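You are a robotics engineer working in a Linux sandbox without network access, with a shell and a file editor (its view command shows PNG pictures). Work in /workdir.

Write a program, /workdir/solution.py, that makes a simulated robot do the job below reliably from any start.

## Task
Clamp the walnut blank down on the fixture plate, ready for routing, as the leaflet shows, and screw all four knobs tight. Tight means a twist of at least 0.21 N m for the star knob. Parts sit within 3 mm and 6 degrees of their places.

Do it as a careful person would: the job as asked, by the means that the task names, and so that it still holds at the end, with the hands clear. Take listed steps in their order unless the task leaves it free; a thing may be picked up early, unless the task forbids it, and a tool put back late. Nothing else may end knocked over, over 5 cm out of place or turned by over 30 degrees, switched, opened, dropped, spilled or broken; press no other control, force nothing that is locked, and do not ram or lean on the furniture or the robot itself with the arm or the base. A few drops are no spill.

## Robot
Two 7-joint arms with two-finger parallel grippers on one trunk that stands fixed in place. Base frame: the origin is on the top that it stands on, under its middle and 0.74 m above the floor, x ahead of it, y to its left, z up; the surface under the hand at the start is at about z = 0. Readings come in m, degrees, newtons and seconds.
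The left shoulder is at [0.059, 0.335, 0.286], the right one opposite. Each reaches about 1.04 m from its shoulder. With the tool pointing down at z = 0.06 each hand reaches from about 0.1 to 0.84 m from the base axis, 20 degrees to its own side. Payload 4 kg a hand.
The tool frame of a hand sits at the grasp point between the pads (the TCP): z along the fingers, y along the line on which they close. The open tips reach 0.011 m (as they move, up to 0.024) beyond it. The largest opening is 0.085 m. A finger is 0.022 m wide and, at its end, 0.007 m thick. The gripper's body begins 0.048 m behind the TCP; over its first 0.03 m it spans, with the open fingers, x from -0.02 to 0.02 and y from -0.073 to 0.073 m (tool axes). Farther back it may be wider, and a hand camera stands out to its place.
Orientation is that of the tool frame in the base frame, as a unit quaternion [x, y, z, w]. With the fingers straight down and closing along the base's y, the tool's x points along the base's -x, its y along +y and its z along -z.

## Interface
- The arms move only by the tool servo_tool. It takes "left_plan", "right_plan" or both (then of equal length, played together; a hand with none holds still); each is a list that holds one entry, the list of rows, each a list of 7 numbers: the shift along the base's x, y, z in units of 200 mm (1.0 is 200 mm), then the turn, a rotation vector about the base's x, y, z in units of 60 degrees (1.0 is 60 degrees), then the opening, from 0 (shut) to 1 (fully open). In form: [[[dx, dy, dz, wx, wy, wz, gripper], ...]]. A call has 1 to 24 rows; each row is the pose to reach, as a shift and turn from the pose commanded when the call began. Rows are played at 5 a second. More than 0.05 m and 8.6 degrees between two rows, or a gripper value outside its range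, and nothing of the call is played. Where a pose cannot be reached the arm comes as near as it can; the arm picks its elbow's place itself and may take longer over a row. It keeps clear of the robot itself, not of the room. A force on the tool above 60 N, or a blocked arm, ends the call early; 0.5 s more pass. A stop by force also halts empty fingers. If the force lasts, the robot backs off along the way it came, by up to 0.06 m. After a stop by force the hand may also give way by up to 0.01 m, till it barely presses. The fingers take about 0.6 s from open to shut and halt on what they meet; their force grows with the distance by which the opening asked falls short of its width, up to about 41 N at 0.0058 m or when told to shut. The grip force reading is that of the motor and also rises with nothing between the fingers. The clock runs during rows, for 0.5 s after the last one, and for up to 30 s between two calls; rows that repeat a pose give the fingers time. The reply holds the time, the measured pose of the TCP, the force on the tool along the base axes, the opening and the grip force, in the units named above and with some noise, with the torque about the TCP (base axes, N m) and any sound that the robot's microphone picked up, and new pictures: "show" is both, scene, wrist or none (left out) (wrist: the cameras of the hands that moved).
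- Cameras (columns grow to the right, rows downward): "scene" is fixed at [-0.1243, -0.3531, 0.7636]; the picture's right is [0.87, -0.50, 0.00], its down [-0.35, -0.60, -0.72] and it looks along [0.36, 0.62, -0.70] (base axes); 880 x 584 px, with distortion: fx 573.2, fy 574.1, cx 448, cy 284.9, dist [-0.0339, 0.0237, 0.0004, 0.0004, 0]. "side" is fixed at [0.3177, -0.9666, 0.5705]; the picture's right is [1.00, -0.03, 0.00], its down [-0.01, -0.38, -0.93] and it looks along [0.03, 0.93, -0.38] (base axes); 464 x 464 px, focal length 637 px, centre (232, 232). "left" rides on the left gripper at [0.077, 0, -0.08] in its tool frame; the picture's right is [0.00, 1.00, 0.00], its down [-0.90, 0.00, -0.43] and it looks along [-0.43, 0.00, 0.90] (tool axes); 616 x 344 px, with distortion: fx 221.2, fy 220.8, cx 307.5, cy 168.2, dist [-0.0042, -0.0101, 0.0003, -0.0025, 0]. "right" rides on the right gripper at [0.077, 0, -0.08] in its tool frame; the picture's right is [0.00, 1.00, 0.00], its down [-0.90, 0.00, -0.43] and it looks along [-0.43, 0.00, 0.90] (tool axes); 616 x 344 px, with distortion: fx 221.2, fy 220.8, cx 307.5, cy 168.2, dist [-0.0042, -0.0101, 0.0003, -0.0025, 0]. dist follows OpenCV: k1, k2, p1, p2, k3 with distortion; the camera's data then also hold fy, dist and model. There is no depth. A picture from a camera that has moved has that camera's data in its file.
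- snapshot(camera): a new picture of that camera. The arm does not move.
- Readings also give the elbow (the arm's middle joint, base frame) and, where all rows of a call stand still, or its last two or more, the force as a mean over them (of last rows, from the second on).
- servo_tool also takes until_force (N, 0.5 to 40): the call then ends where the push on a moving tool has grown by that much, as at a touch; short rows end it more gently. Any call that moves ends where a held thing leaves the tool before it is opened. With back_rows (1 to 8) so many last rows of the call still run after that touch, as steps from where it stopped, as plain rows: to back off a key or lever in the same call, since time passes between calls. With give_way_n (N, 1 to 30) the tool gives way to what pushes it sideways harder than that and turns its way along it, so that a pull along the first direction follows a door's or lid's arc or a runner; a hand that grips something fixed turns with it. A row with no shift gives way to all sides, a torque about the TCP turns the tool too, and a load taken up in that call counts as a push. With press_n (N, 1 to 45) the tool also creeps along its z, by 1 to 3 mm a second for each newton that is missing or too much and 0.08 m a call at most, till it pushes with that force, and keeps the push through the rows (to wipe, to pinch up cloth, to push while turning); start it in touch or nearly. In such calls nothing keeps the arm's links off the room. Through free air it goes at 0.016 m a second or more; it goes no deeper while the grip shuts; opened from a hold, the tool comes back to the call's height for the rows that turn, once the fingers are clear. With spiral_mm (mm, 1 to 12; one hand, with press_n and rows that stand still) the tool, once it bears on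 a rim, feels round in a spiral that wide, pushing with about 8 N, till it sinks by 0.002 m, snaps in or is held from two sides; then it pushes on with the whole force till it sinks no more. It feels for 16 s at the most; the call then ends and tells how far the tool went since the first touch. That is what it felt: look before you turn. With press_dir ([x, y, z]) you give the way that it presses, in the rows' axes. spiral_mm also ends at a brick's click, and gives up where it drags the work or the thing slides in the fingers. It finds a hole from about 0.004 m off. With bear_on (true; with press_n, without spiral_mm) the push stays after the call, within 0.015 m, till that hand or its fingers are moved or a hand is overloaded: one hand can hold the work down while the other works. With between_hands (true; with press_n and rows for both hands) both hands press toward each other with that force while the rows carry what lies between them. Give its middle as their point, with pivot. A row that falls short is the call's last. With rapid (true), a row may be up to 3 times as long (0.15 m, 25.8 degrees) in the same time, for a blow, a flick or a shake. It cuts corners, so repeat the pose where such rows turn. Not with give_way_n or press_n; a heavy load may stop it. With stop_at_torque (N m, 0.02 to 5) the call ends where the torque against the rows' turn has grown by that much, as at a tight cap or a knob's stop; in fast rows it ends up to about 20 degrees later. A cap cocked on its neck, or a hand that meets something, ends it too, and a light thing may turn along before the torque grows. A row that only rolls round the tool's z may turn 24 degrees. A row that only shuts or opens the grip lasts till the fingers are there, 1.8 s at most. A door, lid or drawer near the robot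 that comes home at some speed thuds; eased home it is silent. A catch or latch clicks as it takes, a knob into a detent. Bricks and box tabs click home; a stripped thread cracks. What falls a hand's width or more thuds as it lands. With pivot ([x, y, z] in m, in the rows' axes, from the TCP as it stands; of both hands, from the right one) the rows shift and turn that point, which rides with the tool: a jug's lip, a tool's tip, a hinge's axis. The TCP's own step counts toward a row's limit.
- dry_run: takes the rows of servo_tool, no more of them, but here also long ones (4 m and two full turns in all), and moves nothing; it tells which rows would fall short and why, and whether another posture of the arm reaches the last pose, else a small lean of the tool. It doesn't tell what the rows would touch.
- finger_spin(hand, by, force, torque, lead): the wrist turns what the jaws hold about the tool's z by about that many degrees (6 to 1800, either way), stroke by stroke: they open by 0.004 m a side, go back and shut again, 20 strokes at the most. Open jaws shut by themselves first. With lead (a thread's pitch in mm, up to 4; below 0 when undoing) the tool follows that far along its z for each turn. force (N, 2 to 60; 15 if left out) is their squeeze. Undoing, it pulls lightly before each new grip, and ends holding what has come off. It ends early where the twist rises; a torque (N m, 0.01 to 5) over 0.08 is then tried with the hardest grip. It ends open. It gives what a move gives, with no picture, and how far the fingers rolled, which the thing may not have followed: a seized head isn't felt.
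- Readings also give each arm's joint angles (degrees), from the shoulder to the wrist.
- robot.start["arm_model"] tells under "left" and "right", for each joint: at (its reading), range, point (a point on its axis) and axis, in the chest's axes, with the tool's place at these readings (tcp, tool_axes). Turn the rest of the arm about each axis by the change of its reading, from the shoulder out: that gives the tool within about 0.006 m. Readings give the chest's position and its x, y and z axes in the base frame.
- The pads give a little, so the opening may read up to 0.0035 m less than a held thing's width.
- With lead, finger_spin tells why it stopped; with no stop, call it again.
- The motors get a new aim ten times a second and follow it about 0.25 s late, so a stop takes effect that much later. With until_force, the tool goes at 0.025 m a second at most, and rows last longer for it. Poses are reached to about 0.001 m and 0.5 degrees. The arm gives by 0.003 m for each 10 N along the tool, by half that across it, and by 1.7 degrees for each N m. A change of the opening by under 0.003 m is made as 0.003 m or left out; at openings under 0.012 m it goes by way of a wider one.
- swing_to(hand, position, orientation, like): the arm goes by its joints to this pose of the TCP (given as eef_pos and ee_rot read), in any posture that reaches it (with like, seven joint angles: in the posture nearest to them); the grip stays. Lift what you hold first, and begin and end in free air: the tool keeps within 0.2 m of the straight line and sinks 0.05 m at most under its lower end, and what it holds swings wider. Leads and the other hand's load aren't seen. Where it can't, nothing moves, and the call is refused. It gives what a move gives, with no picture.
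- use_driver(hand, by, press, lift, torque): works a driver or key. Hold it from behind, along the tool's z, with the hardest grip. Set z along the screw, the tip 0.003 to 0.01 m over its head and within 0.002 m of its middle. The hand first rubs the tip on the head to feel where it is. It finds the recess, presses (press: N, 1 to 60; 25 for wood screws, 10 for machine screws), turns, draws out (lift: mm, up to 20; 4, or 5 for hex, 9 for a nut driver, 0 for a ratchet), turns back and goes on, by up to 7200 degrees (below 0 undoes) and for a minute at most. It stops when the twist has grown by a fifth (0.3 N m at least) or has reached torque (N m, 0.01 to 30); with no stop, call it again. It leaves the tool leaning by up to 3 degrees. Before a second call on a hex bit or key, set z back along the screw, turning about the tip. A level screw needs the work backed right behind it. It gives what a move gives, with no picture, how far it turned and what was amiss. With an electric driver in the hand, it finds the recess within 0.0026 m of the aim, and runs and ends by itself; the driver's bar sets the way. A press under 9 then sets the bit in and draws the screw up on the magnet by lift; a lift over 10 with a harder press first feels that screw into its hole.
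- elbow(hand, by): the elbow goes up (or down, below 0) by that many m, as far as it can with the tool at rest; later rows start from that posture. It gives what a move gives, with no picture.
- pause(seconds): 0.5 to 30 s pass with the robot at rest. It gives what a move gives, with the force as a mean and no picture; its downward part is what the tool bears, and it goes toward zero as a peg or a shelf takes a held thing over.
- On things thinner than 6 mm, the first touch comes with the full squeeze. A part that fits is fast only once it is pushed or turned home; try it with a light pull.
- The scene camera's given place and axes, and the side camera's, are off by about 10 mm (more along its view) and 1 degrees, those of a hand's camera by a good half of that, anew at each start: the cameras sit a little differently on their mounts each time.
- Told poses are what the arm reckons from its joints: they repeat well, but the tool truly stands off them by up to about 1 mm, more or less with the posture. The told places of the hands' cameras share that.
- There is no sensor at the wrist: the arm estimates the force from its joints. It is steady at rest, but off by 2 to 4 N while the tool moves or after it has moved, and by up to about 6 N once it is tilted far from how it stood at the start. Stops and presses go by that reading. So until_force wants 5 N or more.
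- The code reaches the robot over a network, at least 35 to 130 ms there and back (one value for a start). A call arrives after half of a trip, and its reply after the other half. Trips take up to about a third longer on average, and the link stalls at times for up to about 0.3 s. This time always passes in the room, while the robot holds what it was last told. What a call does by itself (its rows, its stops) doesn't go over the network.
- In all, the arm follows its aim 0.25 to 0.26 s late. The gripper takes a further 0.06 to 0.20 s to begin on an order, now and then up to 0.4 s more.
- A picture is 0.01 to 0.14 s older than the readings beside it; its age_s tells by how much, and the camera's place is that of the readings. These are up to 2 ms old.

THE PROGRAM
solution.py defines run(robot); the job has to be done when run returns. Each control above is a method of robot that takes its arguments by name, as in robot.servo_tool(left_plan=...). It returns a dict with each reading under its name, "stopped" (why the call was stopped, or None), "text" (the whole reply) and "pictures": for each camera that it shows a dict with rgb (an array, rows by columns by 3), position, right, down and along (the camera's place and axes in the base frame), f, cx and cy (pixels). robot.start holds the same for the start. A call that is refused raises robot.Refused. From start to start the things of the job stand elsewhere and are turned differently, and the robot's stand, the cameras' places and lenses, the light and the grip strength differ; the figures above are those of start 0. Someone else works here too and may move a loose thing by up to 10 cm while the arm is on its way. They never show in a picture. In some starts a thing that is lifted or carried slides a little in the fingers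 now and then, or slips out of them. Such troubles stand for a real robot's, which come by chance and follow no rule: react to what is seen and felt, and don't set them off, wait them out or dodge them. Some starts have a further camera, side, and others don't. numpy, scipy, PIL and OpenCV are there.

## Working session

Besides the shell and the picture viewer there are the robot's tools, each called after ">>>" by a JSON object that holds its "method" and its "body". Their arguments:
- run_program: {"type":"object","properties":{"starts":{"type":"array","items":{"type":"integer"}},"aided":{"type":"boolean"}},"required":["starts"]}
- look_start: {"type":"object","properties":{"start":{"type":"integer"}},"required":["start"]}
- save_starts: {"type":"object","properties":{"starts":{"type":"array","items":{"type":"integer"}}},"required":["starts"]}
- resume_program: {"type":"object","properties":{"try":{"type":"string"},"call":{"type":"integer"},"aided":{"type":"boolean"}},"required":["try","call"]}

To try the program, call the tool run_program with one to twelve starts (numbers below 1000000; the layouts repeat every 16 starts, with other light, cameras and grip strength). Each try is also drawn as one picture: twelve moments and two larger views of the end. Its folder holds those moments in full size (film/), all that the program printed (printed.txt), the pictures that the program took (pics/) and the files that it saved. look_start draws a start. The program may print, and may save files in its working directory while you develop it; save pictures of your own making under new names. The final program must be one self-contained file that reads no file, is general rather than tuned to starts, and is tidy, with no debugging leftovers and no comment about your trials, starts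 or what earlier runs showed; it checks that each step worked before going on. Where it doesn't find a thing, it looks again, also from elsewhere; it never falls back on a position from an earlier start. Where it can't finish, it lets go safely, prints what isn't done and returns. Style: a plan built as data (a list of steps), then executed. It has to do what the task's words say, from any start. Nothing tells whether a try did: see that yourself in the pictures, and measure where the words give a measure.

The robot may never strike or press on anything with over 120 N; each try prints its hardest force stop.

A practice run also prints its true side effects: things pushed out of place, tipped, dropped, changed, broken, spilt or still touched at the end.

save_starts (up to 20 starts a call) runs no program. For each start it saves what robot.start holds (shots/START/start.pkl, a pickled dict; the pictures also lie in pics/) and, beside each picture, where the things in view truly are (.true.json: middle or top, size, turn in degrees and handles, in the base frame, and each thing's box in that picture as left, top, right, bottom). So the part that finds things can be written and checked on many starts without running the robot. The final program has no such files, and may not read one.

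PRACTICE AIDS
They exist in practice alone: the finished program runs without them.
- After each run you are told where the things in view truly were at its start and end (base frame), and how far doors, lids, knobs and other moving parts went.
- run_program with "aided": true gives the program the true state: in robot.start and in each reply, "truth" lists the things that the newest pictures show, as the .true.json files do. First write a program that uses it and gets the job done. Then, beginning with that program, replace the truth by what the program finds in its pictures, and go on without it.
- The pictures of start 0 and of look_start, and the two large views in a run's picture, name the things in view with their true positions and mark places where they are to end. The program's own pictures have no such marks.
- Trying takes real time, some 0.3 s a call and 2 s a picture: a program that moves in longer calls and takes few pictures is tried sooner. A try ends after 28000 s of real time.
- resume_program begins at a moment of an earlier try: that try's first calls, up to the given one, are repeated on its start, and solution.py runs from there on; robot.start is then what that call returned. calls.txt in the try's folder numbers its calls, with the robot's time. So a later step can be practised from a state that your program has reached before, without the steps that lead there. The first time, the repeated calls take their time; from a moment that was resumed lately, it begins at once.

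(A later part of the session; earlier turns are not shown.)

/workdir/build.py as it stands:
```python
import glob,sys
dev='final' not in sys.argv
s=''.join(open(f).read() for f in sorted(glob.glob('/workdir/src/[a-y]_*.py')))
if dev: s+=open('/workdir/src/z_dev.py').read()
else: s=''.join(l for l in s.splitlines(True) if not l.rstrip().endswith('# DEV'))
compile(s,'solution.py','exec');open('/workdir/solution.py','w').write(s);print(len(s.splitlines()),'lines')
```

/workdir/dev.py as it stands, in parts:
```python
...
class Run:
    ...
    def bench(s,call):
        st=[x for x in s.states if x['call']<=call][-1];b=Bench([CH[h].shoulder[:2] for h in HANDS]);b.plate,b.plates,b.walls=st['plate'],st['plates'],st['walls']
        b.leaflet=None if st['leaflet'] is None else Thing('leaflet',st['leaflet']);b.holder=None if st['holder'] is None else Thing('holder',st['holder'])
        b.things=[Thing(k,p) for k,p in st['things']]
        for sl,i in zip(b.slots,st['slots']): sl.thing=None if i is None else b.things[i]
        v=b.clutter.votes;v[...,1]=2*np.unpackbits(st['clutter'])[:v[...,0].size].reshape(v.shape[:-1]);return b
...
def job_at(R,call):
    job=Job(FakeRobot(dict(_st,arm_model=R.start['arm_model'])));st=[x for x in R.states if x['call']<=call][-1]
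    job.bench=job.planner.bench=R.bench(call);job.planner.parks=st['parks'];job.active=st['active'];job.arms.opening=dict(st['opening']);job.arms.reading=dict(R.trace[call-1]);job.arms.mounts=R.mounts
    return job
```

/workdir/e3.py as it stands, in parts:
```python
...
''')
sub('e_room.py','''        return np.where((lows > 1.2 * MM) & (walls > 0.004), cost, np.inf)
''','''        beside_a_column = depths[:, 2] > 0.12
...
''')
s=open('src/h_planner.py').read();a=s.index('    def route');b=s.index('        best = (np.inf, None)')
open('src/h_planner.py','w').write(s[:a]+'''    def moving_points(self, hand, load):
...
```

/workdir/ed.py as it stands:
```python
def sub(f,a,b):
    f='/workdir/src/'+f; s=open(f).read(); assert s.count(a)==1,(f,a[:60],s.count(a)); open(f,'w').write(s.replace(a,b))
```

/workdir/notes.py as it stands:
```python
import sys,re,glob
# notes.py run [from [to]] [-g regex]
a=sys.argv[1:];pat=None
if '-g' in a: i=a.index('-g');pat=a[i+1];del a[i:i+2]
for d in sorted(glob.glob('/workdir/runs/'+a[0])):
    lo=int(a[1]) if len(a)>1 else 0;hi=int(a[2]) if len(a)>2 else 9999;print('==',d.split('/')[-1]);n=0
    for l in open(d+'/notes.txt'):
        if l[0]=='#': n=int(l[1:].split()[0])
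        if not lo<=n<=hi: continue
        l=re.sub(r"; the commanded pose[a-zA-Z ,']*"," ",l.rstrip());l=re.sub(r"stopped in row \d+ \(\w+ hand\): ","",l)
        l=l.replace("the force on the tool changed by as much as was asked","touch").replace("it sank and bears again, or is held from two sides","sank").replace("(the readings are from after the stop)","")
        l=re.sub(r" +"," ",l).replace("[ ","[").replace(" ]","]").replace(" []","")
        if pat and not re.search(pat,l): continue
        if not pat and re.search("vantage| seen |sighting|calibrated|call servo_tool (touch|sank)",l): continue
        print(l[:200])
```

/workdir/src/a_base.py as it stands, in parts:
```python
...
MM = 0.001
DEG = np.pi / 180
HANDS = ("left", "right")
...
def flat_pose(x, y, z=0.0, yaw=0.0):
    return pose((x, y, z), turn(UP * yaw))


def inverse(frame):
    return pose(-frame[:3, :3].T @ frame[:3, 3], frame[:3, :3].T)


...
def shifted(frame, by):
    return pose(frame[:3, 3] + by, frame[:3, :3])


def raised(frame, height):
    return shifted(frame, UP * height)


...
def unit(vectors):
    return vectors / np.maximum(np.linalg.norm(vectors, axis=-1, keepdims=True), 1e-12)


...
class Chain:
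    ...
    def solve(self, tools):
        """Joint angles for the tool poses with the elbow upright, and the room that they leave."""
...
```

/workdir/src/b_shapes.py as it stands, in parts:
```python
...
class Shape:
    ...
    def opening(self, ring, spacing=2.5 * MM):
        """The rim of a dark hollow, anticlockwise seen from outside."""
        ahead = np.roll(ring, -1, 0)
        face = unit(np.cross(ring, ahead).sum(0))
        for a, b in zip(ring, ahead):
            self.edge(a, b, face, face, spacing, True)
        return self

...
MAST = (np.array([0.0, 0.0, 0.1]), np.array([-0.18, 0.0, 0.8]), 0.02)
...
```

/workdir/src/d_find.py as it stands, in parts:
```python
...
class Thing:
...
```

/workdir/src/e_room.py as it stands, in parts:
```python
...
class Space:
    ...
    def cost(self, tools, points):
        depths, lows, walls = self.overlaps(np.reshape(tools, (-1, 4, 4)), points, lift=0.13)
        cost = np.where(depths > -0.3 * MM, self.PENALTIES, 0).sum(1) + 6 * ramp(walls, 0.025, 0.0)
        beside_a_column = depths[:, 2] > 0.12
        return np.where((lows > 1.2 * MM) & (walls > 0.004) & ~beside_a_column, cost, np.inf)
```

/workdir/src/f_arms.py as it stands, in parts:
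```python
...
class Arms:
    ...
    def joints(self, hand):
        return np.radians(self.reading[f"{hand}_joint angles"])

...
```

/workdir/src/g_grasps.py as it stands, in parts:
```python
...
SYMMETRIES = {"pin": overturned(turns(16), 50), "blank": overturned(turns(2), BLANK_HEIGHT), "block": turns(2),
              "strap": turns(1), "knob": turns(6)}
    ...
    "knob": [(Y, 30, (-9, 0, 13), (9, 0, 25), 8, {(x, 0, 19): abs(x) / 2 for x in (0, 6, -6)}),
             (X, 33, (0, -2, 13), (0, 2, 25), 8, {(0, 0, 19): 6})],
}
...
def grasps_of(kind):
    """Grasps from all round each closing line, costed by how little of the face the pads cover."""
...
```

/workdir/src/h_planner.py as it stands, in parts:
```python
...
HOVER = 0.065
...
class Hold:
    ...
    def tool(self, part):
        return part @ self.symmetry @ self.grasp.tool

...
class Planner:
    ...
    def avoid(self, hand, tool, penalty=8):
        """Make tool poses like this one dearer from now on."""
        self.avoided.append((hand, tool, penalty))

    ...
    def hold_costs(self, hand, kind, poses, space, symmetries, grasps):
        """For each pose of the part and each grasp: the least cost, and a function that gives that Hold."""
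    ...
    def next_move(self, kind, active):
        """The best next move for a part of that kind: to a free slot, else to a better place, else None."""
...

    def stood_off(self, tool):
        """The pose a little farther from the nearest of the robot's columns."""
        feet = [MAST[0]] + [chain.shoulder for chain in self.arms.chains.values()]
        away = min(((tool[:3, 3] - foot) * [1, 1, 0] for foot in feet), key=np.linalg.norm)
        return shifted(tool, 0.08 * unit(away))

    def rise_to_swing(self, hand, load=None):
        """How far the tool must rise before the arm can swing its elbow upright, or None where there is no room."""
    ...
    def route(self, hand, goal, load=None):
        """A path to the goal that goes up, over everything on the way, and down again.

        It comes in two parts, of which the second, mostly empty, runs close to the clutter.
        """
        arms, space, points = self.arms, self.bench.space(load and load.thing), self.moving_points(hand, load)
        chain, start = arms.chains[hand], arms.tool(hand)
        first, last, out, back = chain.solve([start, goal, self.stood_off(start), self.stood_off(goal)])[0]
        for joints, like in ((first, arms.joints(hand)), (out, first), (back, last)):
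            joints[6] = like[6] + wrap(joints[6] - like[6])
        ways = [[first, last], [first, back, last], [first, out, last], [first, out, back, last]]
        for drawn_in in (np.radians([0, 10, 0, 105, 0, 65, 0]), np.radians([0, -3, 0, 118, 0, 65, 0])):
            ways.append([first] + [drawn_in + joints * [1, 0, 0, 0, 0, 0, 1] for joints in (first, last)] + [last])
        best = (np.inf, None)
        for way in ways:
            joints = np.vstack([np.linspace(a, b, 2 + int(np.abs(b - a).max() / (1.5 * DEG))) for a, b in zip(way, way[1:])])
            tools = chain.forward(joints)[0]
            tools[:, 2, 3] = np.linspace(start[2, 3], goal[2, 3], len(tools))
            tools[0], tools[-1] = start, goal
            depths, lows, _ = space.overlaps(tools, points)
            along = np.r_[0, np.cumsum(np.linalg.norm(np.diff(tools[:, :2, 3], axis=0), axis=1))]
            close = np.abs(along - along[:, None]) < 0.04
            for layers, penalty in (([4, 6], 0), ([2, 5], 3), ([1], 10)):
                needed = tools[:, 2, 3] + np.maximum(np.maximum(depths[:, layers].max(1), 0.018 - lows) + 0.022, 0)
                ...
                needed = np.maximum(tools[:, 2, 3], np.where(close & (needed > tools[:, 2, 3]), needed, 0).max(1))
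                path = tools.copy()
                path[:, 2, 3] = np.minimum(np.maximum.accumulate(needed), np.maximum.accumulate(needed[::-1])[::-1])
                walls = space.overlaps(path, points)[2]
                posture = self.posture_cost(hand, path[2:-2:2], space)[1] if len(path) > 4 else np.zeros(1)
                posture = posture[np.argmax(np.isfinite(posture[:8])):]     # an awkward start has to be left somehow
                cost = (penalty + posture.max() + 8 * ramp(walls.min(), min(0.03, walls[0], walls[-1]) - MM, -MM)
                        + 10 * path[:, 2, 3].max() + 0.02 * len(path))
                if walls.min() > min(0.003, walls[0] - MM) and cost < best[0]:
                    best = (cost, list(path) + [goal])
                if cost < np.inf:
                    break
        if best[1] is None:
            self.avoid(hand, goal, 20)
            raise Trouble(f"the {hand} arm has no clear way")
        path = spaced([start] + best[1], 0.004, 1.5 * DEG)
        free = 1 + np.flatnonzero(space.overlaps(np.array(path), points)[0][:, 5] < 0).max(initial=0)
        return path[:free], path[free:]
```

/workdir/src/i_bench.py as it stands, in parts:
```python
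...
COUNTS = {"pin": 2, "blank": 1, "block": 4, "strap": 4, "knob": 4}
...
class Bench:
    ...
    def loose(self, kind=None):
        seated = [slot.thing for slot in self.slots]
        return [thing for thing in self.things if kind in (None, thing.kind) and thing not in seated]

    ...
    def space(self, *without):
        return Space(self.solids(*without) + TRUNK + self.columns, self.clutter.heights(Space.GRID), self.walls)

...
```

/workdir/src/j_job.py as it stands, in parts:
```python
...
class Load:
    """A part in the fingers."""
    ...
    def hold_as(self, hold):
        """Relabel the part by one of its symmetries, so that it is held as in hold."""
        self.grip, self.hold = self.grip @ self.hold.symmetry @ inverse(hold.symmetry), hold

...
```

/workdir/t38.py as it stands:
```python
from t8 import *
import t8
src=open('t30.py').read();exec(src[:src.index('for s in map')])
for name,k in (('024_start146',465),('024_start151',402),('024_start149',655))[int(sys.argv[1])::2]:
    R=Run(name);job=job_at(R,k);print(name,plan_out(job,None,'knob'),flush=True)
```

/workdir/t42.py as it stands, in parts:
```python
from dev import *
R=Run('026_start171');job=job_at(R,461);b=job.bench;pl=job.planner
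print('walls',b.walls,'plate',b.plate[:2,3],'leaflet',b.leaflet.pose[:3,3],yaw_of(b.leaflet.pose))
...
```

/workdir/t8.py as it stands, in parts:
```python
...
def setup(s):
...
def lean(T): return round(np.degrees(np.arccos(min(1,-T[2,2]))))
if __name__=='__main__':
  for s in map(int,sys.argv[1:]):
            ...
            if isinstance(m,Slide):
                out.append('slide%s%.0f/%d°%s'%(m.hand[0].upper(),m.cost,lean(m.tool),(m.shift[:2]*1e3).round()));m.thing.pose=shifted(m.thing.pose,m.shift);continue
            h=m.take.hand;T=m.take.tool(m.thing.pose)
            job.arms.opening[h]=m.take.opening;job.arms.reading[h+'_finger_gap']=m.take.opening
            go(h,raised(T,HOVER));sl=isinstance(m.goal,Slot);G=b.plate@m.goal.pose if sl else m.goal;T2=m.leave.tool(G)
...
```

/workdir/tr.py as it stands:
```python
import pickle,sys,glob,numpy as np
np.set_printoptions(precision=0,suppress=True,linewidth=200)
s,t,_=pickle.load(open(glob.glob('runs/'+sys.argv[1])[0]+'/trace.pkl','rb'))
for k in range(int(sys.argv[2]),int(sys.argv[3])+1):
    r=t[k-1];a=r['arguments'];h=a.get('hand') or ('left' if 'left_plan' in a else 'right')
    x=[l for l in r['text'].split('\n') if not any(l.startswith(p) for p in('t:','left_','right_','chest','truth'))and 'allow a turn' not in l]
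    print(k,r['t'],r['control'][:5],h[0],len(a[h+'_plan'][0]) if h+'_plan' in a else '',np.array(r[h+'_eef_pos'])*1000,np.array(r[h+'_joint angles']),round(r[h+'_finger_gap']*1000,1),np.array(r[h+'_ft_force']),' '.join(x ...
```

```bash
cd /workdir; sed -n 184,196p src/b_shapes.py; cat > t43.py <<'E'
from dev import *
import dev,inspect
R=Run('026_start171');job=job_at(R,461);b=job.bench;pl=job.planner
b.things=[t for t in b.things]
t=b.loose('knob')[0];sp=b.space(t)
costs,hold=pl.hold_costs('left','knob',[t.pose],sp,SYMMETRIES['knob'],grasps_of('knob'));H=hold(0,np.argmin(costs));goal=raised(H.tool(t.pose),HOVER)
src=open('src/h_planner.py').read()
src=src.replace("                if walls.min() > min(0.003","                print(len(way),layers,'top %.3f'%path[:,2,3].max(),'posture',np.flatnonzero(np.isinf(posture))*2,len(path),'wall %.3f at %d'%(walls.min(),walls.argmin()))\n                if walls.min() > min(0.003")
exec(src,dev.__dict__);pl.__class__=dev.Planner
job.arms.opening['left']=0.04
try: pl.route('left',goal)
except Trouble as e: print(e)
print(np.degrees(job.arms.joints('left')),np.degrees(job.arms.chains['left'].solve(goal)[0]))
E
python3 t43.py
```

```text
def leaflet_shape():
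    """The origin is in the middle of the lower edge, and the sheet leans back along x."""
    return Shape().loft(extruded([(0, 0), (193, 0), (147, 264), (144, 265)], 211), 8 * MM).finish()


SHAPES = {"plate": plate_shape(), "blank": blank_shape(), "block": block_shape(), "strap": strap_shape(),
          "knob": knob_shape(), "pin": pin_shape(), "pin top": pin_top_shape(), "holder": holder_shape(),
          "leaflet": leaflet_shape()}


# ---------------------------------------------------------------- the robot's own shape
2 [4, 6] top 0.330 posture [30 32 34 36 38 40 42 44 46 48 50 52 54 56 58 60 62 64 66 68 70] 75 wall -0.151 at 54
2 [2, 5] top 0.330 posture [30 32 34 36 38 40 42 44 46 48 50 52 54 56 58 60 62 64 66 68 70] 75 wall -0.151 at 54
2 [1] top 0.330 posture [30 32 34 36 38 40 42 44 46 48 50 52 54 56 58 60 62 64 66 68 70] 75 wall -0.151 at 54
3 [4, 6] top 0.330 posture [ 28  30  32  34  36  38  40  42  44  46  48  50  52  54  56  58  60  62  64  66  68  70  72  74  76  78  80  82  84  86  88  90  92  94  96  98 100 102 104
 106 108] 114 wall -0.222 at 59
3 [2, 5] top 0.330 posture [ 28  30  32  34  36  38  40  42  44  46  48  50  52  54  56  58  60  62  64  66  68  70  72  74  76  78  80  82  84  86  88  90  92  94  96  98 100 102 104
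 106 108] 114 wall -0.222 at 59
3 [1] top 0.330 posture [ 28  30  32  34  36  38  40  42  44  46  48  50  52  54  56  58  60  62  64  66  68  70  72  74  76  78  80  82  84  86  88  90  92  94  96  98 100 102 104
 106 108] 114 wall -0.222 at 59
3 [4, 6] top 0.330 posture [34 36 38 40 42 44 46 48 50 52 54 56 58 60 62 64 66 68 70 72 74 76 78] 84 wall -0.162 at 61
3 [2, 5] top 0.330 posture [34 36 38 40 42 44 46 48 50 52 54 56 58 60 62 64 66 68 70 72 74 76 78] 84 wall -0.162 at 61
3 [1] top 0.330 posture [34 36 38 40 42 44 46 48 50 52 54 56 58 60 62 64 66 68 70 72 74 76 78] 84 wall -0.162 at 61
4 [4, 6] top 0.330 posture [ 32  34  36  38  40  42  44  46  48  50  52  54  56  58  60  62  64  66  68  70  72  74  76  78  80  82  84  86  88  90  92  94  96  98 100 102 104 106 108
 110 112 114] 120 wall -0.230 at 65
4 [2, 5] top 0.330 posture [ 32  34  36  38  40  42  44  46  48  50  52  54  56  58  60  62  64  66  68  70  72  74  76  78  80  82  84  86  88  90  92  94  96  98 100 102 104 106 108
 110 112 114] 120 wall -0.230 at 65
4 [1] top 0.330 posture [ 32  34  36  38  40  42  44  46  48  50  52  54  56  58  60  62  64  66  68  70  72  74  76  78  80  82  84  86  88  90  92  94  96  98 100 102 104 106 108
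 110 112 114] 120 wall -0.230 at 65
4 [4, 6] top 0.330 posture [128 130 132 134 136] 141 wall -0.019 at 140
4 [2, 5] top 0.330 posture [136] 141 wall -0.012 at 10
4 [1] top 0.330 posture [] 141 wall -0.012 at 10
4 [4, 6] top 0.330 posture [134 136 138 140 142] 148 wall -0.023 at 147
4 [2, 5] top 0.330 posture [142] 148 wall 0.002 at 146
4 [1] top 0.330 posture [] 148 wall 0.013 at 147
[-35.9  -4.2  13.2 106.3   1.   77.9  -1.1] [[60.02 76.77  0.   25.35 46.02 67.04 95.81]]
```

```bash
cd /workdir; python3 - <<'E'
from ed import sub
sub('e_room.py','''points, lift=0.13)''','''points, lift=0.085)''')
sub('h_planner.py','''    def stood_off(self, tool):
        """The pose a little farther from the nearest of the robot's columns."""
        feet = [MAST[0]] + [chain.shoulder for chain in self.arms.chains.values()]
        away = min(((tool[:3, 3] - foot) * [1, 1, 0] for foot in feet), key=np.linalg.norm)
        return shifted(tool, 0.08 * unit(away))
''','''    def stood_off(self, tool):
        """The pose a little farther from the nearest of the walls and of the robot's columns."""
        nearest = [MAST[0]] + [chain.shoulder for chain in self.arms.chains.values()]
        nearest += [(self.bench.walls[0], tool[1, 3], 0), (tool[0, 3], self.bench.walls[1], 0)]
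        away = min(((tool[:3, 3] - point) * [1, 1, 0] for point in nearest), key=np.linalg.norm)
        return shifted(tool, 0.08 * unit(away))
''')
sub('h_planner.py','''        ways = [[first, last], [first, back, last], [first, out, last], [first, out, back, last]]
        for drawn_in in (np.radians([0, 10, 0, 105, 0, 65, 0]), np.radians([0, -3, 0, 118, 0, 65, 0])):
            ways.append([first] + [drawn_in + joints * [1, 0, 0, 0, 0, 0, 1] for joints in (first, last)] + [last])
        best = (np.inf, None)
        for way in ways:
''','''        middles = [[]] + [[drawn_in + joints * [1, 0, 0, 0, 0, 0, 1] for joints in (first, last)]
                          for drawn_in in np.radians([[0, 10, 0, 105, 0, 65, 0], [0, -3, 0, 118, 0, 65, 0]])]
        best = (np.inf, None)
        for opening, middle, ending in itertools.product(([first], [first, out]), middles, ([last], [back, last])):
            way = opening + middle + ending
''')
E
cat > t44.py <<'E'
from t8 import *
import t8
def trial(s,kind,x,y,yaw,wall):
    job,at=setup(s);b=job.bench;pl=job.planner;b.walls=b.walls+[wall,0]
    order=list(COUNTS)
    for sl in b.slots:
        if order.index(sl.kind)<order.index(kind):
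            t=b.loose(sl.kind);t=t[0] if t else Thing(sl.kind,None)
            if t not in b.things: b.things.append(t)
            t.pose=b.plate@sl.pose;sl.thing=t
    b.things=[t for t in b.things if t not in b.loose()];th=Thing(kind,flat_pose(x,y,0,yaw*DEG));b.things.append(th);out=[]
    for n in range(6):
        if not b.loose(kind): return out
        m=pl.next_move(kind,job.active)
        if m is None: return out+['NONE']
        try:
            if isinstance(m,Slide):
                for h in HANDS: at(h,pl.parks[h])
                job.arms.opening[m.hand]=0;job.arms.reading[m.hand+'_finger_gap']=0;pl.route(m.hand,raised(m.tool,0.03))
                out.append('slide%s%.0f/%d'%(m.hand[0].upper(),m.cost,lean(m.tool)));m.thing.pose=shifted(m.thing.pose,m.shift);continue
            h=m.take.hand;T=m.take.tool(m.thing.pose);out.append('%s%.0f/%d'%(h[0].upper(),m.cost,lean(T)))
            for g in HANDS: at(g,pl.parks[g])
            job.arms.opening[h]=m.take.opening;job.arms.reading[h+'_finger_gap']=m.take.opening
            t0=time.time();pl.route(h,raised(T,HOVER));t0=time.time()-t0
            sl=isinstance(m.goal,Slot);G=b.plate@m.goal.pose if sl else m.goal;T2=m.leave.tool(G)
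            at(h,raised(T,0.018));job.arms.opening[h]=0;job.arms.reading[h+'_finger_gap']=m.take.grasp.width
            L=Load(m.thing,m.take,inverse(T)@m.thing.pose);L.hold_as(m.leave);out[-1]+='.'
            pl.route(h,raised(T2,0.014+(m.goal.entry if sl else 0)),L);m.thing.pose=G;out[-1]+='(%.1fs)'%t0
            if sl: m.goal.thing=m.thing
        except Trouble as e: out.append('NOWAY')
    return out+['FAIL']
if __name__=='__main__':
  C=[(11,'knob',.645,-.253,249,-.005),(11,'knob',.645,-.253,249,-.01),(11,'knob',.645,-.253,249,.0),(11,'knob',.655,-.33,10,-.005),(11,'knob',.66,-.28,20,0),(11,'knob',.63,-.23,0,-.005),
     (5,'knob',.604,-.341,-23,-.005),(11,'strap',.64,-.3,30,-.005),(11,'strap',.64,-.3,90,-.005),(11,'strap',.62,-.3,0,-.005),(11,'block',.64,.35,0,-.005),(11,'block',.64,.35,90,-.005),(0,'knob',.695,-.05,0,-.005),(14,'knob',.695,.15,0,-.005)]
  for c in C[int(sys.argv[1])::2]: print(c,*trial(*c),flush=True)
E
(OMP_NUM_THREADS=1 python3 t44.py 0 > v/o1.txt 2>&1 & OMP_NUM_THREADS=1 python3 t44.py 1 > v/o2.txt 2>&1; wait); cat v/o1.txt v/o2.txt
```

```text
(11, 'knob', 0.645, -0.253, 249, -0.005) L24/45.(1.0s) R2/0.(0.6s)
(11, 'knob', 0.645, -0.253, 249, 0.0) L24/45.(1.0s) R2/0.(0.6s)
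(11, 'knob', 0.66, -0.28, 20, 0) L29/45 NOWAY R33/45 NOWAY L34/53 NOWAY L49/45 NOWAY R53/45 NOWAY L54/53 NOWAY FAIL
(5, 'knob', 0.604, -0.341, -23, -0.005) R22/30.(0.4s) R2/0.(0.5s)
(11, 'strap', 0.64, -0.3, 90, -0.005) NONE
(11, 'block', 0.64, 0.35, 0, -0.005) slideR39/45 L21/15.(0.7s)
(0, 'knob', 0.695, -0.05, 0, -0.005) L22/45.(0.7s) R2/0.(0.7s)
(11, 'knob', 0.645, -0.253, 249, -0.01) L25/45.(1.0s) R2/0.(0.6s)
(11, 'knob', 0.655, -0.33, 10, -0.005) L30/45.(0.7s) R2/0.(0.6s)
(11, 'knob', 0.63, -0.23, 0, -0.005) R27/45.(0.5s) R2/0.(0.6s)
(11, 'strap', 0.64, -0.3, 30, -0.005) R20/38.(0.5s)
(11, 'strap', 0.62, -0.3, 0, -0.005) L16/38.(0.7s)
(11, 'block', 0.64, 0.35, 90, -0.005) slideR40/45 L17/15.(0.6s)
(14, 'knob', 0.695, 0.15, 0, -0.005) L24/45 NOWAY R26/45.(0.6s) L3/0.(0.5s)
```

```bash
cd /workdir; cat > t45.py <<'E'
from t44 import *
import dev
src=open('src/h_planner.py').read()
src=src.replace("                if walls.min() > min(0.003","                LOG.append((len(opening),len(middle),len(ending),layers,'top %.3f'%path[:,2,3].max(),'posture',(np.flatnonzero(np.isinf(posture))*2)[[0,-1]] if np.isinf(posture).any() else '',len(path),'wall %.3f at %d'%(walls.min(),walls.argmin()),path[walls.argmin(),:3,3]))\n                if walls.min() > min(0.003")
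src=src.replace("            self.avoid(hand, goal, 20)\n","            self.avoid(hand, goal, 20);[print(*l) for l in LOG if l[3]==[1] and l[1]];print(np.degrees(last),np.degrees(back),goal[:3,3]);raise SystemExit\n").replace("        best = (np.inf, None)\n","        best = (np.inf, None);LOG=[]\n")
exec(src,dev.__dict__)
import t44,t8
for m in (t44,t8):
    for n in ('Slide','Hold','Move'): setattr(m,n,getattr(dev,n))
print(trial(*eval(sys.argv[1])))
E
python3 t45.py "(11,'knob',.66,-.28,20,0)"; python3 t45.py "(14,'knob',.695,.15,0,-.005)"
```

```text
[ 56.64  68.92   0.    44.18  48.19  43.6  104.18] [62.62 62.7   0.   58.97 56.18 42.55 89.49] [ 0.65 -0.28  0.09]
1 2 2 [1] top 0.330 posture [162 162] 178 wall 0.032 at 177 [0.68 0.15 0.1 ]
1 2 2 [1] top 0.330 posture [160 162] 177 wall 0.032 at 176 [0.68 0.15 0.1 ]
2 2 2 [1] top 0.330 posture [170 170] 186 wall 0.032 at 185 [0.68 0.15 0.1 ]
2 2 2 [1] top 0.330 posture [176 178] 193 wall 0.032 at 192 [0.68 0.15 0.1 ]
[ 23.83  43.88   0.   107.22 128.2   21.3   32.46] [ 28.83  39.51   0.   121.14 135.78  29.26  19.05] [0.68 0.15 0.1 ]
```

```bash
cd /workdir; python3 - <<'E'
from ed import sub
sub('h_planner.py','''                if walls.min() > min(0.003, walls[0] - MM) and cost < best[0]:
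                    best = (cost, list(path) + [goal])
                if cost < np.inf:
                    break
''','''                if walls.min() > min(0.003, walls[0] - MM) and cost < np.inf:
                    best = min(best, (cost, list(path) + [goal]), key=lambda item: item[0])
                    break
''')
E
(OMP_NUM_THREADS=1 python3 t44.py 0 > v/o1.txt 2>&1 & OMP_NUM_THREADS=1 python3 t44.py 1 > v/o2.txt 2>&1; wait); cat v/o1.txt v/o2.txt; for s in 161 165 173; do python3 notes.py "026_start$s" -g 'TROUBLE| move |slide touch|stray|in slot|DROP' | cut -c1-140 | grep -v "cost [0-9]\.[0-9] "; done
```

```text
(11, 'knob', 0.645, -0.253, 249, -0.005) L24/45.(1.2s) R2/0.(0.8s)
(11, 'knob', 0.645, -0.253, 249, 0.0) L24/45.(1.2s) R2/0.(0.8s)
(11, 'knob', 0.66, -0.28, 20, 0) L29/45.(1.2s) R2/0.(0.7s)
(5, 'knob', 0.604, -0.341, -23, -0.005) R22/30.(0.5s) R2/0.(0.7s)
(11, 'strap', 0.64, -0.3, 90, -0.005) NONE
(11, 'block', 0.64, 0.35, 0, -0.005) slideR39/45 L21/15.(0.8s)
(0, 'knob', 0.695, -0.05, 0, -0.005) L22/45.(0.7s) R2/0.(0.4s)
(11, 'knob', 0.645, -0.253, 249, -0.01) L25/45.(1.3s) R2/0.(0.7s)
(11, 'knob', 0.655, -0.33, 10, -0.005) L30/45.(1.1s) R2/0.(0.7s)
(11, 'knob', 0.63, -0.23, 0, -0.005) R27/45.(0.5s) R2/0.(0.7s)
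(11, 'strap', 0.64, -0.3, 30, -0.005) R20/38.(0.5s)
(11, 'strap', 0.62, -0.3, 0, -0.005) L16/38.(1.1s)
(11, 'block', 0.64, 0.35, 90, -0.005) slideR40/45 L17/15.(0.9s)
(14, 'knob', 0.695, 0.15, 0, -0.005) L24/45 NOWAY R26/45.(0.7s) L3/0.(0.4s)
== 026_start161
#39 DROP pin [211.14 226.05 108.11]
#39 TROUBLE the part slipped out of the fingers (on purpose)
#43 stray ('pin', array([261.17, 147.75, 6.]), np.float64(0.4), 'tilt 90')
#49 stray ('pin', array([262.12, 148.58, 6.]), np.float64(0.36), 'tilt 90')
#66 move pin left [262.12 148.58 6.] -> [483. -359. 0.] cost 30.1 lean [38] 12.0 22.0 to tilt 0
#108 DROP blank [337.71 334.63 87.74]
#108 TROUBLE the part slipped out of the fingers (on purpose)
#111 stray ('blank', array([347.81, 329.6 , 10.14]), np.float64(0.66), 'tilt 0')
#136 DROP block [188.44 136.95 105.44]
#136 TROUBLE the part slipped out of the fingers (on purpose)
#139 stray ('block', array([236.76, 127.17, 10.04]), np.float64(0.69), 'tilt 90')
#148 DROP block [79.6 105.34 349.68]
#148 TROUBLE the part slipped out of the fingers (on purpose)
#151 stray ('block', array([180.41, 65.19, 10.73]), np.float64(0.77), 'tilt 90')
#155 stray ('block', array([180.57, 66.31, 10.03]), np.float64(0.73), 'tilt 90')
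#173 move block right [73.25 56.16 16.5] -> [-80. 45. 17.] cost 11.7 lean [15] 40.0 50.0
#179 TROUBLE the right arm cannot get to the block that way
#179 move block right [72.16 54.37 16.5] -> [-80. 45. 17.] cost 13.6 lean [15] 40.0 50.0
#186 TROUBLE the right arm cannot get to the block that way
#186 move block right [71.63 55.21 16.5] -> [80. 45. 17.] cost 13.8 lean [15] 20.0 30.0
#202 move slide block right [236.76 127.17 10.04] [-12.5 21.65 0.] 17.44 [0. 0. -1.]
#205 slide touch [0.64 -1.07 -0.32]
#207 move block right [228.84 140.39 10.04] -> [-80. 45. 17.] cost 16.5 lean [38] 40.0 50.0
#222 move block right [180.57 66.31 10.03] -> [397. 299.5 10.] cost 34.3 lean [0] 40.0 50.0 to tilt 90
#235 move block left [396.79 283.76 10.] -> [80. -45. 17.] cost 19.5 lean [45] 40.0 50.0
#260 DROP strap [134. -167.14 103.5]
#260 TROUBLE the part slipped out of the fingers (on purpose)
#266 stray ('strap', array([155.26, -172.68, 6.03]), np.float64(0.62), 'tilt 0')
#289 DROP strap [231.31 -228.06 110.39]
#289 TROUBLE the part slipped out of the fingers (on purpose)
#293 stray ('strap', array([180.75, -250.11, 6.04]), np.float64(0.85), 'tilt 0')
#296 stray ('strap', array([180.96, -250.09, 6.1]), np.float64(0.79), 'tilt 0')
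#347 TROUBLE the left arm has no clear way
#360 DROP knob [143.74 -78.02 116.79]
#360 TROUBLE the part slipped out of the fingers (on purpose)
#363 stray ('knob', array([179.13, -24.25, 15.06]), np.float64(0.47), 'tilt 180')
#405 move knob right [562.87 -295.1 13.5] -> [357. 177. 0.] cost 20.2 lean [15] 30.0 40.0 to tilt 0
#434 move knob right [179.13 -24.25 15.06] -> [357. 177. 27.] cost 80.3 lean [0] 30.0 40.0 to tilt 180
#446 move knob right [356.41 177.58 13.5] -> [143. 14.5 15.08] cost 70.4 lean [45] 33.0 43.0 to tilt 90
#455 TROUBLE the part slipped out of the fingers
#459 stray ('knob', array([378.62, 188.74, 14.35]), np.float64(0.5), 'tilt 180')
#459 move knob right [378.62 188.74 14.35] -> [143. 14.5 15.08] cost 68.6 lean [45] 33.0 43.0 to tilt 90
#466 TROUBLE the knob is no longer where it was
#469 stray ('knob', array([378.67, 189.45, 14.07]), np.float64(0.46), 'tilt 180')
#469 move knob right [378.67 189.45 14.07] -> [143. 14.5 15.08] cost 68.6 lean [45] 33.0 43.0 to tilt 90
#485 TROUBLE the part slipped out of the fingers
#488 stray ('knob', array([396.61, 210.47, 14.37]), np.float64(0.46), 'tilt 180')
#488 move knob right [396.61 210.47 14.37] -> [302.32 167.42 18.27] cost 62.1 lean [53] 30.0 40.0 to tilt 98
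#513 stray ('knob', array([308.6 , 180.8 , 15.92]), np.float64(0.59), 'tilt 90')
#513 move knob left [308.6 180.8 15.92] -> [127. -83. 0.] cost 32.3 lean [45] 33.0 43.0 to tilt 0
== 026_start165
#33 stray ('block', array([292.91, 273.17, 16.52]), np.float64(0.82), 'tilt 0')
#36 stray ('block', array([292.27, 273.23, 16.59]), np.float64(0.76), 'tilt 0')
#39 stray ('block', array([161.01, 230.37, 16.51]), np.float64(0.62), 'tilt 0')
#42 stray ('block', array([162.11, 230.46, 16.58]), np.float64(0.78), 'tilt 0')
#51 TROUBLE the right arm has no clear way
#101 DROP blank [341.27 166.82 79.69]
#101 TROUBLE the part slipped out of the fingers (on purpose)
#105 stray ('blank', array([333.03, 164.63, 10.12]), np.float64(0.72), 'tilt 0')
#155 DROP block [168.44 68.81 85.42]
#155 TROUBLE the part slipped out of the fingers (on purpose)
#161 stray ('block', array([157.34, 75.92, 16.64]), np.float64(0.66), 'tilt 0')
#182 DROP block [296.77 406.28 88.92]
#182 TROUBLE the part slipped out of the fingers (on purpose)
#186 stray ('block', array([299.86, 381.73, 10.07]), np.float64(0.79), 'tilt 90')
#186 move block right [299.86 381.73 10.07] -> [-80. -45. 17.] cost 16.5 lean [53] 40.0 50.0
#225 DROP strap [167.97 -77.22 127.36]
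#225 TROUBLE the part slipped out of the fingers (on purpose)
#231 stray ('strap', array([148.6 , -79.8 , 7.11]), np.float64(0.77), 'tilt 0')
#256 DROP strap [285.94 -182.6 103.37]
#256 TROUBLE the part slipped out of the fingers (on purpose)
#260 stray ('strap', array([290.75, -207.76, 6.04]), np.float64(0.76), 'tilt 180')
#260 move strap left [439.46 27.79 6.] -> [-48. -45. 43.] cost 19.5 lean [0] 75.0 85.0
#272 move strap left [80.11 -2.25 6.] -> [-48. 45. 43.] cost 27.1 lean [15] 75.0 85.0
#286 move strap left [290.75 -207.76 6.04] -> [353.24 203.24 44.] cost 44.3 lean [38] 24.0 29.0 to tilt 90
#308 move strap left [346.89 196.42 37.5] -> [48. -45. 43.] cost 11.8 lean [45] 24.0 34.0
#333 DROP knob [138.24 -1.82 212.7]
#333 TROUBLE the part slipped out of the fingers (on purpose)
#339 stray ('knob', array([199.1 , -26.54, 15.08]), np.float64(0.52), 'tilt 90')
#349 DROP knob [364.3 -331.09 76.48]
#349 TROUBLE the part slipped out of the fingers (on purpose)
#353 stray ('knob', array([315.58, -326.13, 15.69]), np.float64(0.66), 'tilt 90')
#374 move knob left [603.8 -341.96 13.5] -> [355. 177. 0.] cost 27.6 lean [30] 30.0 40.0 to tilt 0
#378 TROUBLE the left arm has no clear way
#378 move knob right [603.8 -341.96 13.5] -> [355. 177. 0.] cost 33.9 lean [38] 30.0 35.0 to tilt 0
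#412 move knob left [315.58 -326.13 15.69] -> [120.49 -107.07 8.09] cost 45.5 lean [15] 33.0 43.0 to tilt 64
#428 move knob left [131.65 -99.97 14.01] -> [355. 177. 0.] cost 23.5 lean [31] 30.0 35.0 to tilt 0
#468 move knob right [199.1 -26.54 15.08] -> [342.87 177. 8.09] cost 52.6 lean [0] 33.0 43.0 to tilt 64
#480 move knob right [354.7 177.11 14.01] -> [133. 73. 0.] cost 25.2 lean [28] 30.0 40.0 to tilt 0
== 026_start173
#40 DROP pin [265.47 526.8 150.82]
#40 TROUBLE the part slipped out of the fingers (on purpose)
#43 stray ('pin', array([322.64, 528.44, 6.01]), np.float32(0.48), 'tilt 90')
#59 move pin left [322.64 528.44 6.01] -> [395. -131. 0.] cost 44.5 lean [37] 12.0 22.0 to tilt 0
#65 TROUBLE the part slipped out of the fingers
#71 stray ('pin', array([294.28, 488.36, 6.16]), np.float32(0.47), 'tilt 90')
#74 stray ('pin', array([294.24, 488.39, 6.]), np.float32(0.41), 'tilt 90')
#74 move pin left [294.24 488.39 6.] -> [395. -131. 0.] cost 32.3 lean [37] 12.0 22.0 to tilt 0
#83 TROUBLE the pin was moved
#88 stray ('pin', array([305.66, 514.85, 6.]), np.float64(0.36), 'tilt 90')
#88 move pin left [305.66 514.85 6.] -> [395. -131. 0.] cost 29.5 lean [37] 12.0 22.0 to tilt 0
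#92 TROUBLE the pin is no longer where it was
#96 stray ('pin', array([307.8 , 514.61, 6.92]), np.float64(0.38), 'tilt 88')
#96 move pin left [307.8 514.61 6.92] -> [395. -131. 0.] cost 29.3 lean [35] 12.0 22.0 to tilt 0
#135 DROP blank [408.62 468.65 72.34]
#135 TROUBLE the part slipped out of the fingers (on purpose)
#138 stray ('blank', array([407.42, 460.38, 10.54]), np.float64(0.67), 'tilt 1')
#162 TROUBLE the left arm has no clear way
#176 DROP block [393.66 -107.55 129.16]
#176 TROUBLE the part slipped out of the fingers (on purpose)
#179 stray ('block', array([424.93, -87.07, 10.08]), np.float64(0.78), 'tilt 90')
#200 TROUBLE the block is no longer where it was
#203 stray ('block', array([245.82, 615.87, 16.51]), np.float64(0.78), 'tilt 0')
#209 stray ('block', array([246.19, 616.23, 16.55]), np.float64(0.77), 'tilt 0')
#242 move block right [424.93 -87.07 10.08] -> [141. 1. 0.] cost 34.0 lean [45] 40.0 50.0 to tilt 0
#285 DROP strap [148.66 159.56 88.16]
#285 TROUBLE the part slipped out of the fingers (on purpose)
#288 stray ('strap', array([152.37, 184.07, 6.72]), np.float64(0.78), 'tilt 0')
#299 DROP strap [411.82 34.29 94.36]
#299 TROUBLE the part slipped out of the fingers (on purpose)
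#302 stray ('strap', array([451.5 , 18.79, 6.02]), np.float64(0.77), 'tilt 0')
#308 stray ('strap', array([451.62, 19.3 , 6.1]), np.float64(0.82), 'tilt 0')
#379 DROP knob [331.73 -41.11 85.54]
#379 TROUBLE the part slipped out of the fingers (on purpose)
#383 stray ('knob', array([376.1 , -119.68, 13.88]), np.float64(0.63), 'tilt 64')
#389 stray ('knob', array([376.03, -119.97, 14.08]), np.float64(0.7), 'tilt 64')
#398 DROP knob [475.12 -60.06 97.68]
#398 TROUBLE the part slipped out of the fingers (on purpose)
#402 stray ('knob', array([484.96, -16.48, 15.36]), np.float64(0.69), 'tilt 90')
#443 move knob right [376.03 -119.97 14.08] -> [371. 11. 0.] cost 22.8 lean [28] 30.0 40.0 to tilt 0
#476 move knob right [484.96 -16.48 15.36] -> [371. 11. 0.] cost 29.7 lean [45] 33.0 43.0 to tilt 0
```

```bash
cd /workdir; python3 notes.py 026_start161 434 512 | grep -v "straighten\|halt\|candidate"; python3 tr.py 026_start161 452 455 300 | cut -c1-420;  python3 notes.py 026_start173 59 100 | grep -v "straighten\|halt\|candidate"
```

```text
== 026_start161
#434 shows knob 0.77 1.0 0.5 [0.55 0.07 0.02 -0. 0.01 2.26]
#434 STEP fit knob 4 of 4 1623.3
#434 move knob right [179.13 -24.25 15.06] -> [357. 177. 27.] cost 80.3 lean [0] 30.0 40.0 to tilt 180
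#436 refit knob 0.38 [0.13 -0.07 0.] -0.8
#439 at grasp [0.17 -0.1 0.48 -0.08 -0.18 -0.11]
#440 gap 29.6 30.0
#442 slide knob -0.5
#444 down [0.27 -0.44 -1.76 -0.1 0.12 -0.26] None
#446 refit knob 0.36 [-0.59 0.58 0.] 0.0
#446 move knob right [356.41 177.58 13.5] -> [143. 14.5 15.08] cost 70.4 lean [45] 33.0 43.0 to tilt 90
#450 refit knob 0.36 [0.37 0.02 0.] -0.1
#453 at grasp [-0.12 0.47 -0.36 0.21 -0.12 0.02]
#454 gap 31.1 33.0
#455 call servo_tool the held thing left the tool
#455 TROUBLE the part slipped out of the fingers
#459 stray ('knob', array([378.62, 188.74, 14.35]), np.float64(0.5), 'tilt 180')
#459 move knob right [378.62 188.74 14.35] -> [143. 14.5 15.08] cost 68.6 lean [45] 33.0 43.0 to tilt 90
#466 refit knob 0.37 [0.09 0.82 0.] 0.8
#466 TROUBLE the knob is no longer where it was
#469 stray ('knob', array([378.67, 189.45, 14.07]), np.float64(0.46), 'tilt 180')
#469 move knob right [378.67 189.45 14.07] -> [143. 14.5 15.08] cost 68.6 lean [45] 33.0 43.0 to tilt 90
#479 refit knob 0.35 [0.11 -0.02 -0.] 0.6
#482 at grasp [-0.2 0.16 0.18 0.23 0.14 -0.09]
#483 gap 34.0 33.0
#485 call servo_tool the held thing left the tool
#485 TROUBLE the part slipped out of the fingers
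#488 stray ('knob', array([396.61, 210.47, 14.37]), np.float64(0.46), 'tilt 180')
#488 move knob right [396.61 210.47 14.37] -> [302.32 167.42 18.27] cost 62.1 lean [53] 30.0 40.0 to tilt 98
#498 refit knob 0.35 [-0.13 0.45 -0.] -0.6
#501 at grasp [-0.03 -0.05 -0.39 0. -0.12 0.29]
#502 gap 29.6 30.0
#505 slide knob -0.5
#507 down [-1.3 -0.2 -0.19 -0.1 -0.15 0.01] None
452 1692.3 servo r 1 [342. 169.  76.] [  80.   44.    4.  116.  113.   31. -154.] 42.9 [-4.  0. -2.] 
453 1695.3 servo r 12 [341. 168.  26.] [  77.   51.    0.  116.  121.   36. -164.] 42.9 [-4.  1.  0.] 
454 1696.6 servo r 2 [342. 169.  28.] [  77.   51.    0.  115.  120.   37. -164.] 31.1 [-3.  1.  4.] 
455 1697.8 servo r 4 [341. 168.  37.] [  77.   49.    0.  116.  119.   36. -162.] 0.0 [-3.  1. -2.] stopped in row 3 (right hand): the held thing left the tool; the commanded pose is now the measured one
== 026_start173
#59 shows pin 0.56 1.0 0.5 [-1.22 -0.43 0.07 -0.01 -0.02 0.]
#59 STEP fit pin 2 of 2 171.7
#59 move pin left [322.64 528.44 6.01] -> [395. -131. 0.] cost 44.5 lean [37] 12.0 22.0 to tilt 0
#60 refit pin 0.54 [-0.6 -0.58 0.] -1.5
#63 at grasp [0.1 0.21 -0.27 -0.1 0.27 -0.1]
#64 gap 11.2 12.0
#65 call servo_tool the held thing left the tool
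#65 TROUBLE the part slipped out of the fingers
#71 stray ('pin', array([294.28, 488.36, 6.16]), np.float32(0.47), 'tilt 90')
#74 stray ('pin', array([294.24, 488.39, 6.]), np.float32(0.41), 'tilt 90')
#74 move pin left [294.24 488.39 6.] -> [395. -131. 0.] cost 32.3 lean [37] 12.0 22.0 to tilt 0
#77 refit pin 0.44 [0.44 -0.27 0.] 3.6
#80 at grasp [0.2 0.17 -0.46 0.63 0.15 -0.]
#81 call servo_tool the held thing left the tool
#81 gap 0.0 12.0
#83 refit pin 0.14 [7.01 6.87 0.] 5.8
#83 TROUBLE the pin was moved
#88 stray ('pin', array([305.66, 514.85, 6.]), np.float64(0.36), 'tilt 90')
#88 move pin left [305.66 514.85 6.] -> [395. -131. 0.] cost 29.5 lean [37] 12.0 22.0 to tilt 0
#92 refit pin 0.25 [-0.66 -8.92 0.] 68.0
#92 TROUBLE the pin is no longer where it was
#96 stray ('pin', array([307.8 , 514.61, 6.92]), np.float64(0.38), 'tilt 88')
#96 move pin left [307.8 514.61 6.92] -> [395. -131. 0.] cost 29.3 lean [35] 12.0 22.0 to tilt 0
#100 refit pin 0.33 [-0.45 -3.56 0.] 4.4
```

```bash
cd /workdir; python3 - <<'E'
from ed import sub
sub('g_grasps.py','''8, {(0, 0, 19): 6})],''','''8, {(0, 0, 19): 11})],''')
E
python3 t38.py 0; python3 build.py
```

```text
024_start146 ['L83 38°>44° w33 tilt98 8s', 'L45 46°>53° w33 tilt0 15s', 'L1 0°>0° w30 SEAT 2s']
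024_start149 ['L84 0°>0° w30 tilt180 40s', 'L71 52°>40° w30 tilt98 11s', 'L41 46°>53° w33 tilt0 14s', 'L1 0°>0° w30 SEAT 2s']
2353 lines
```

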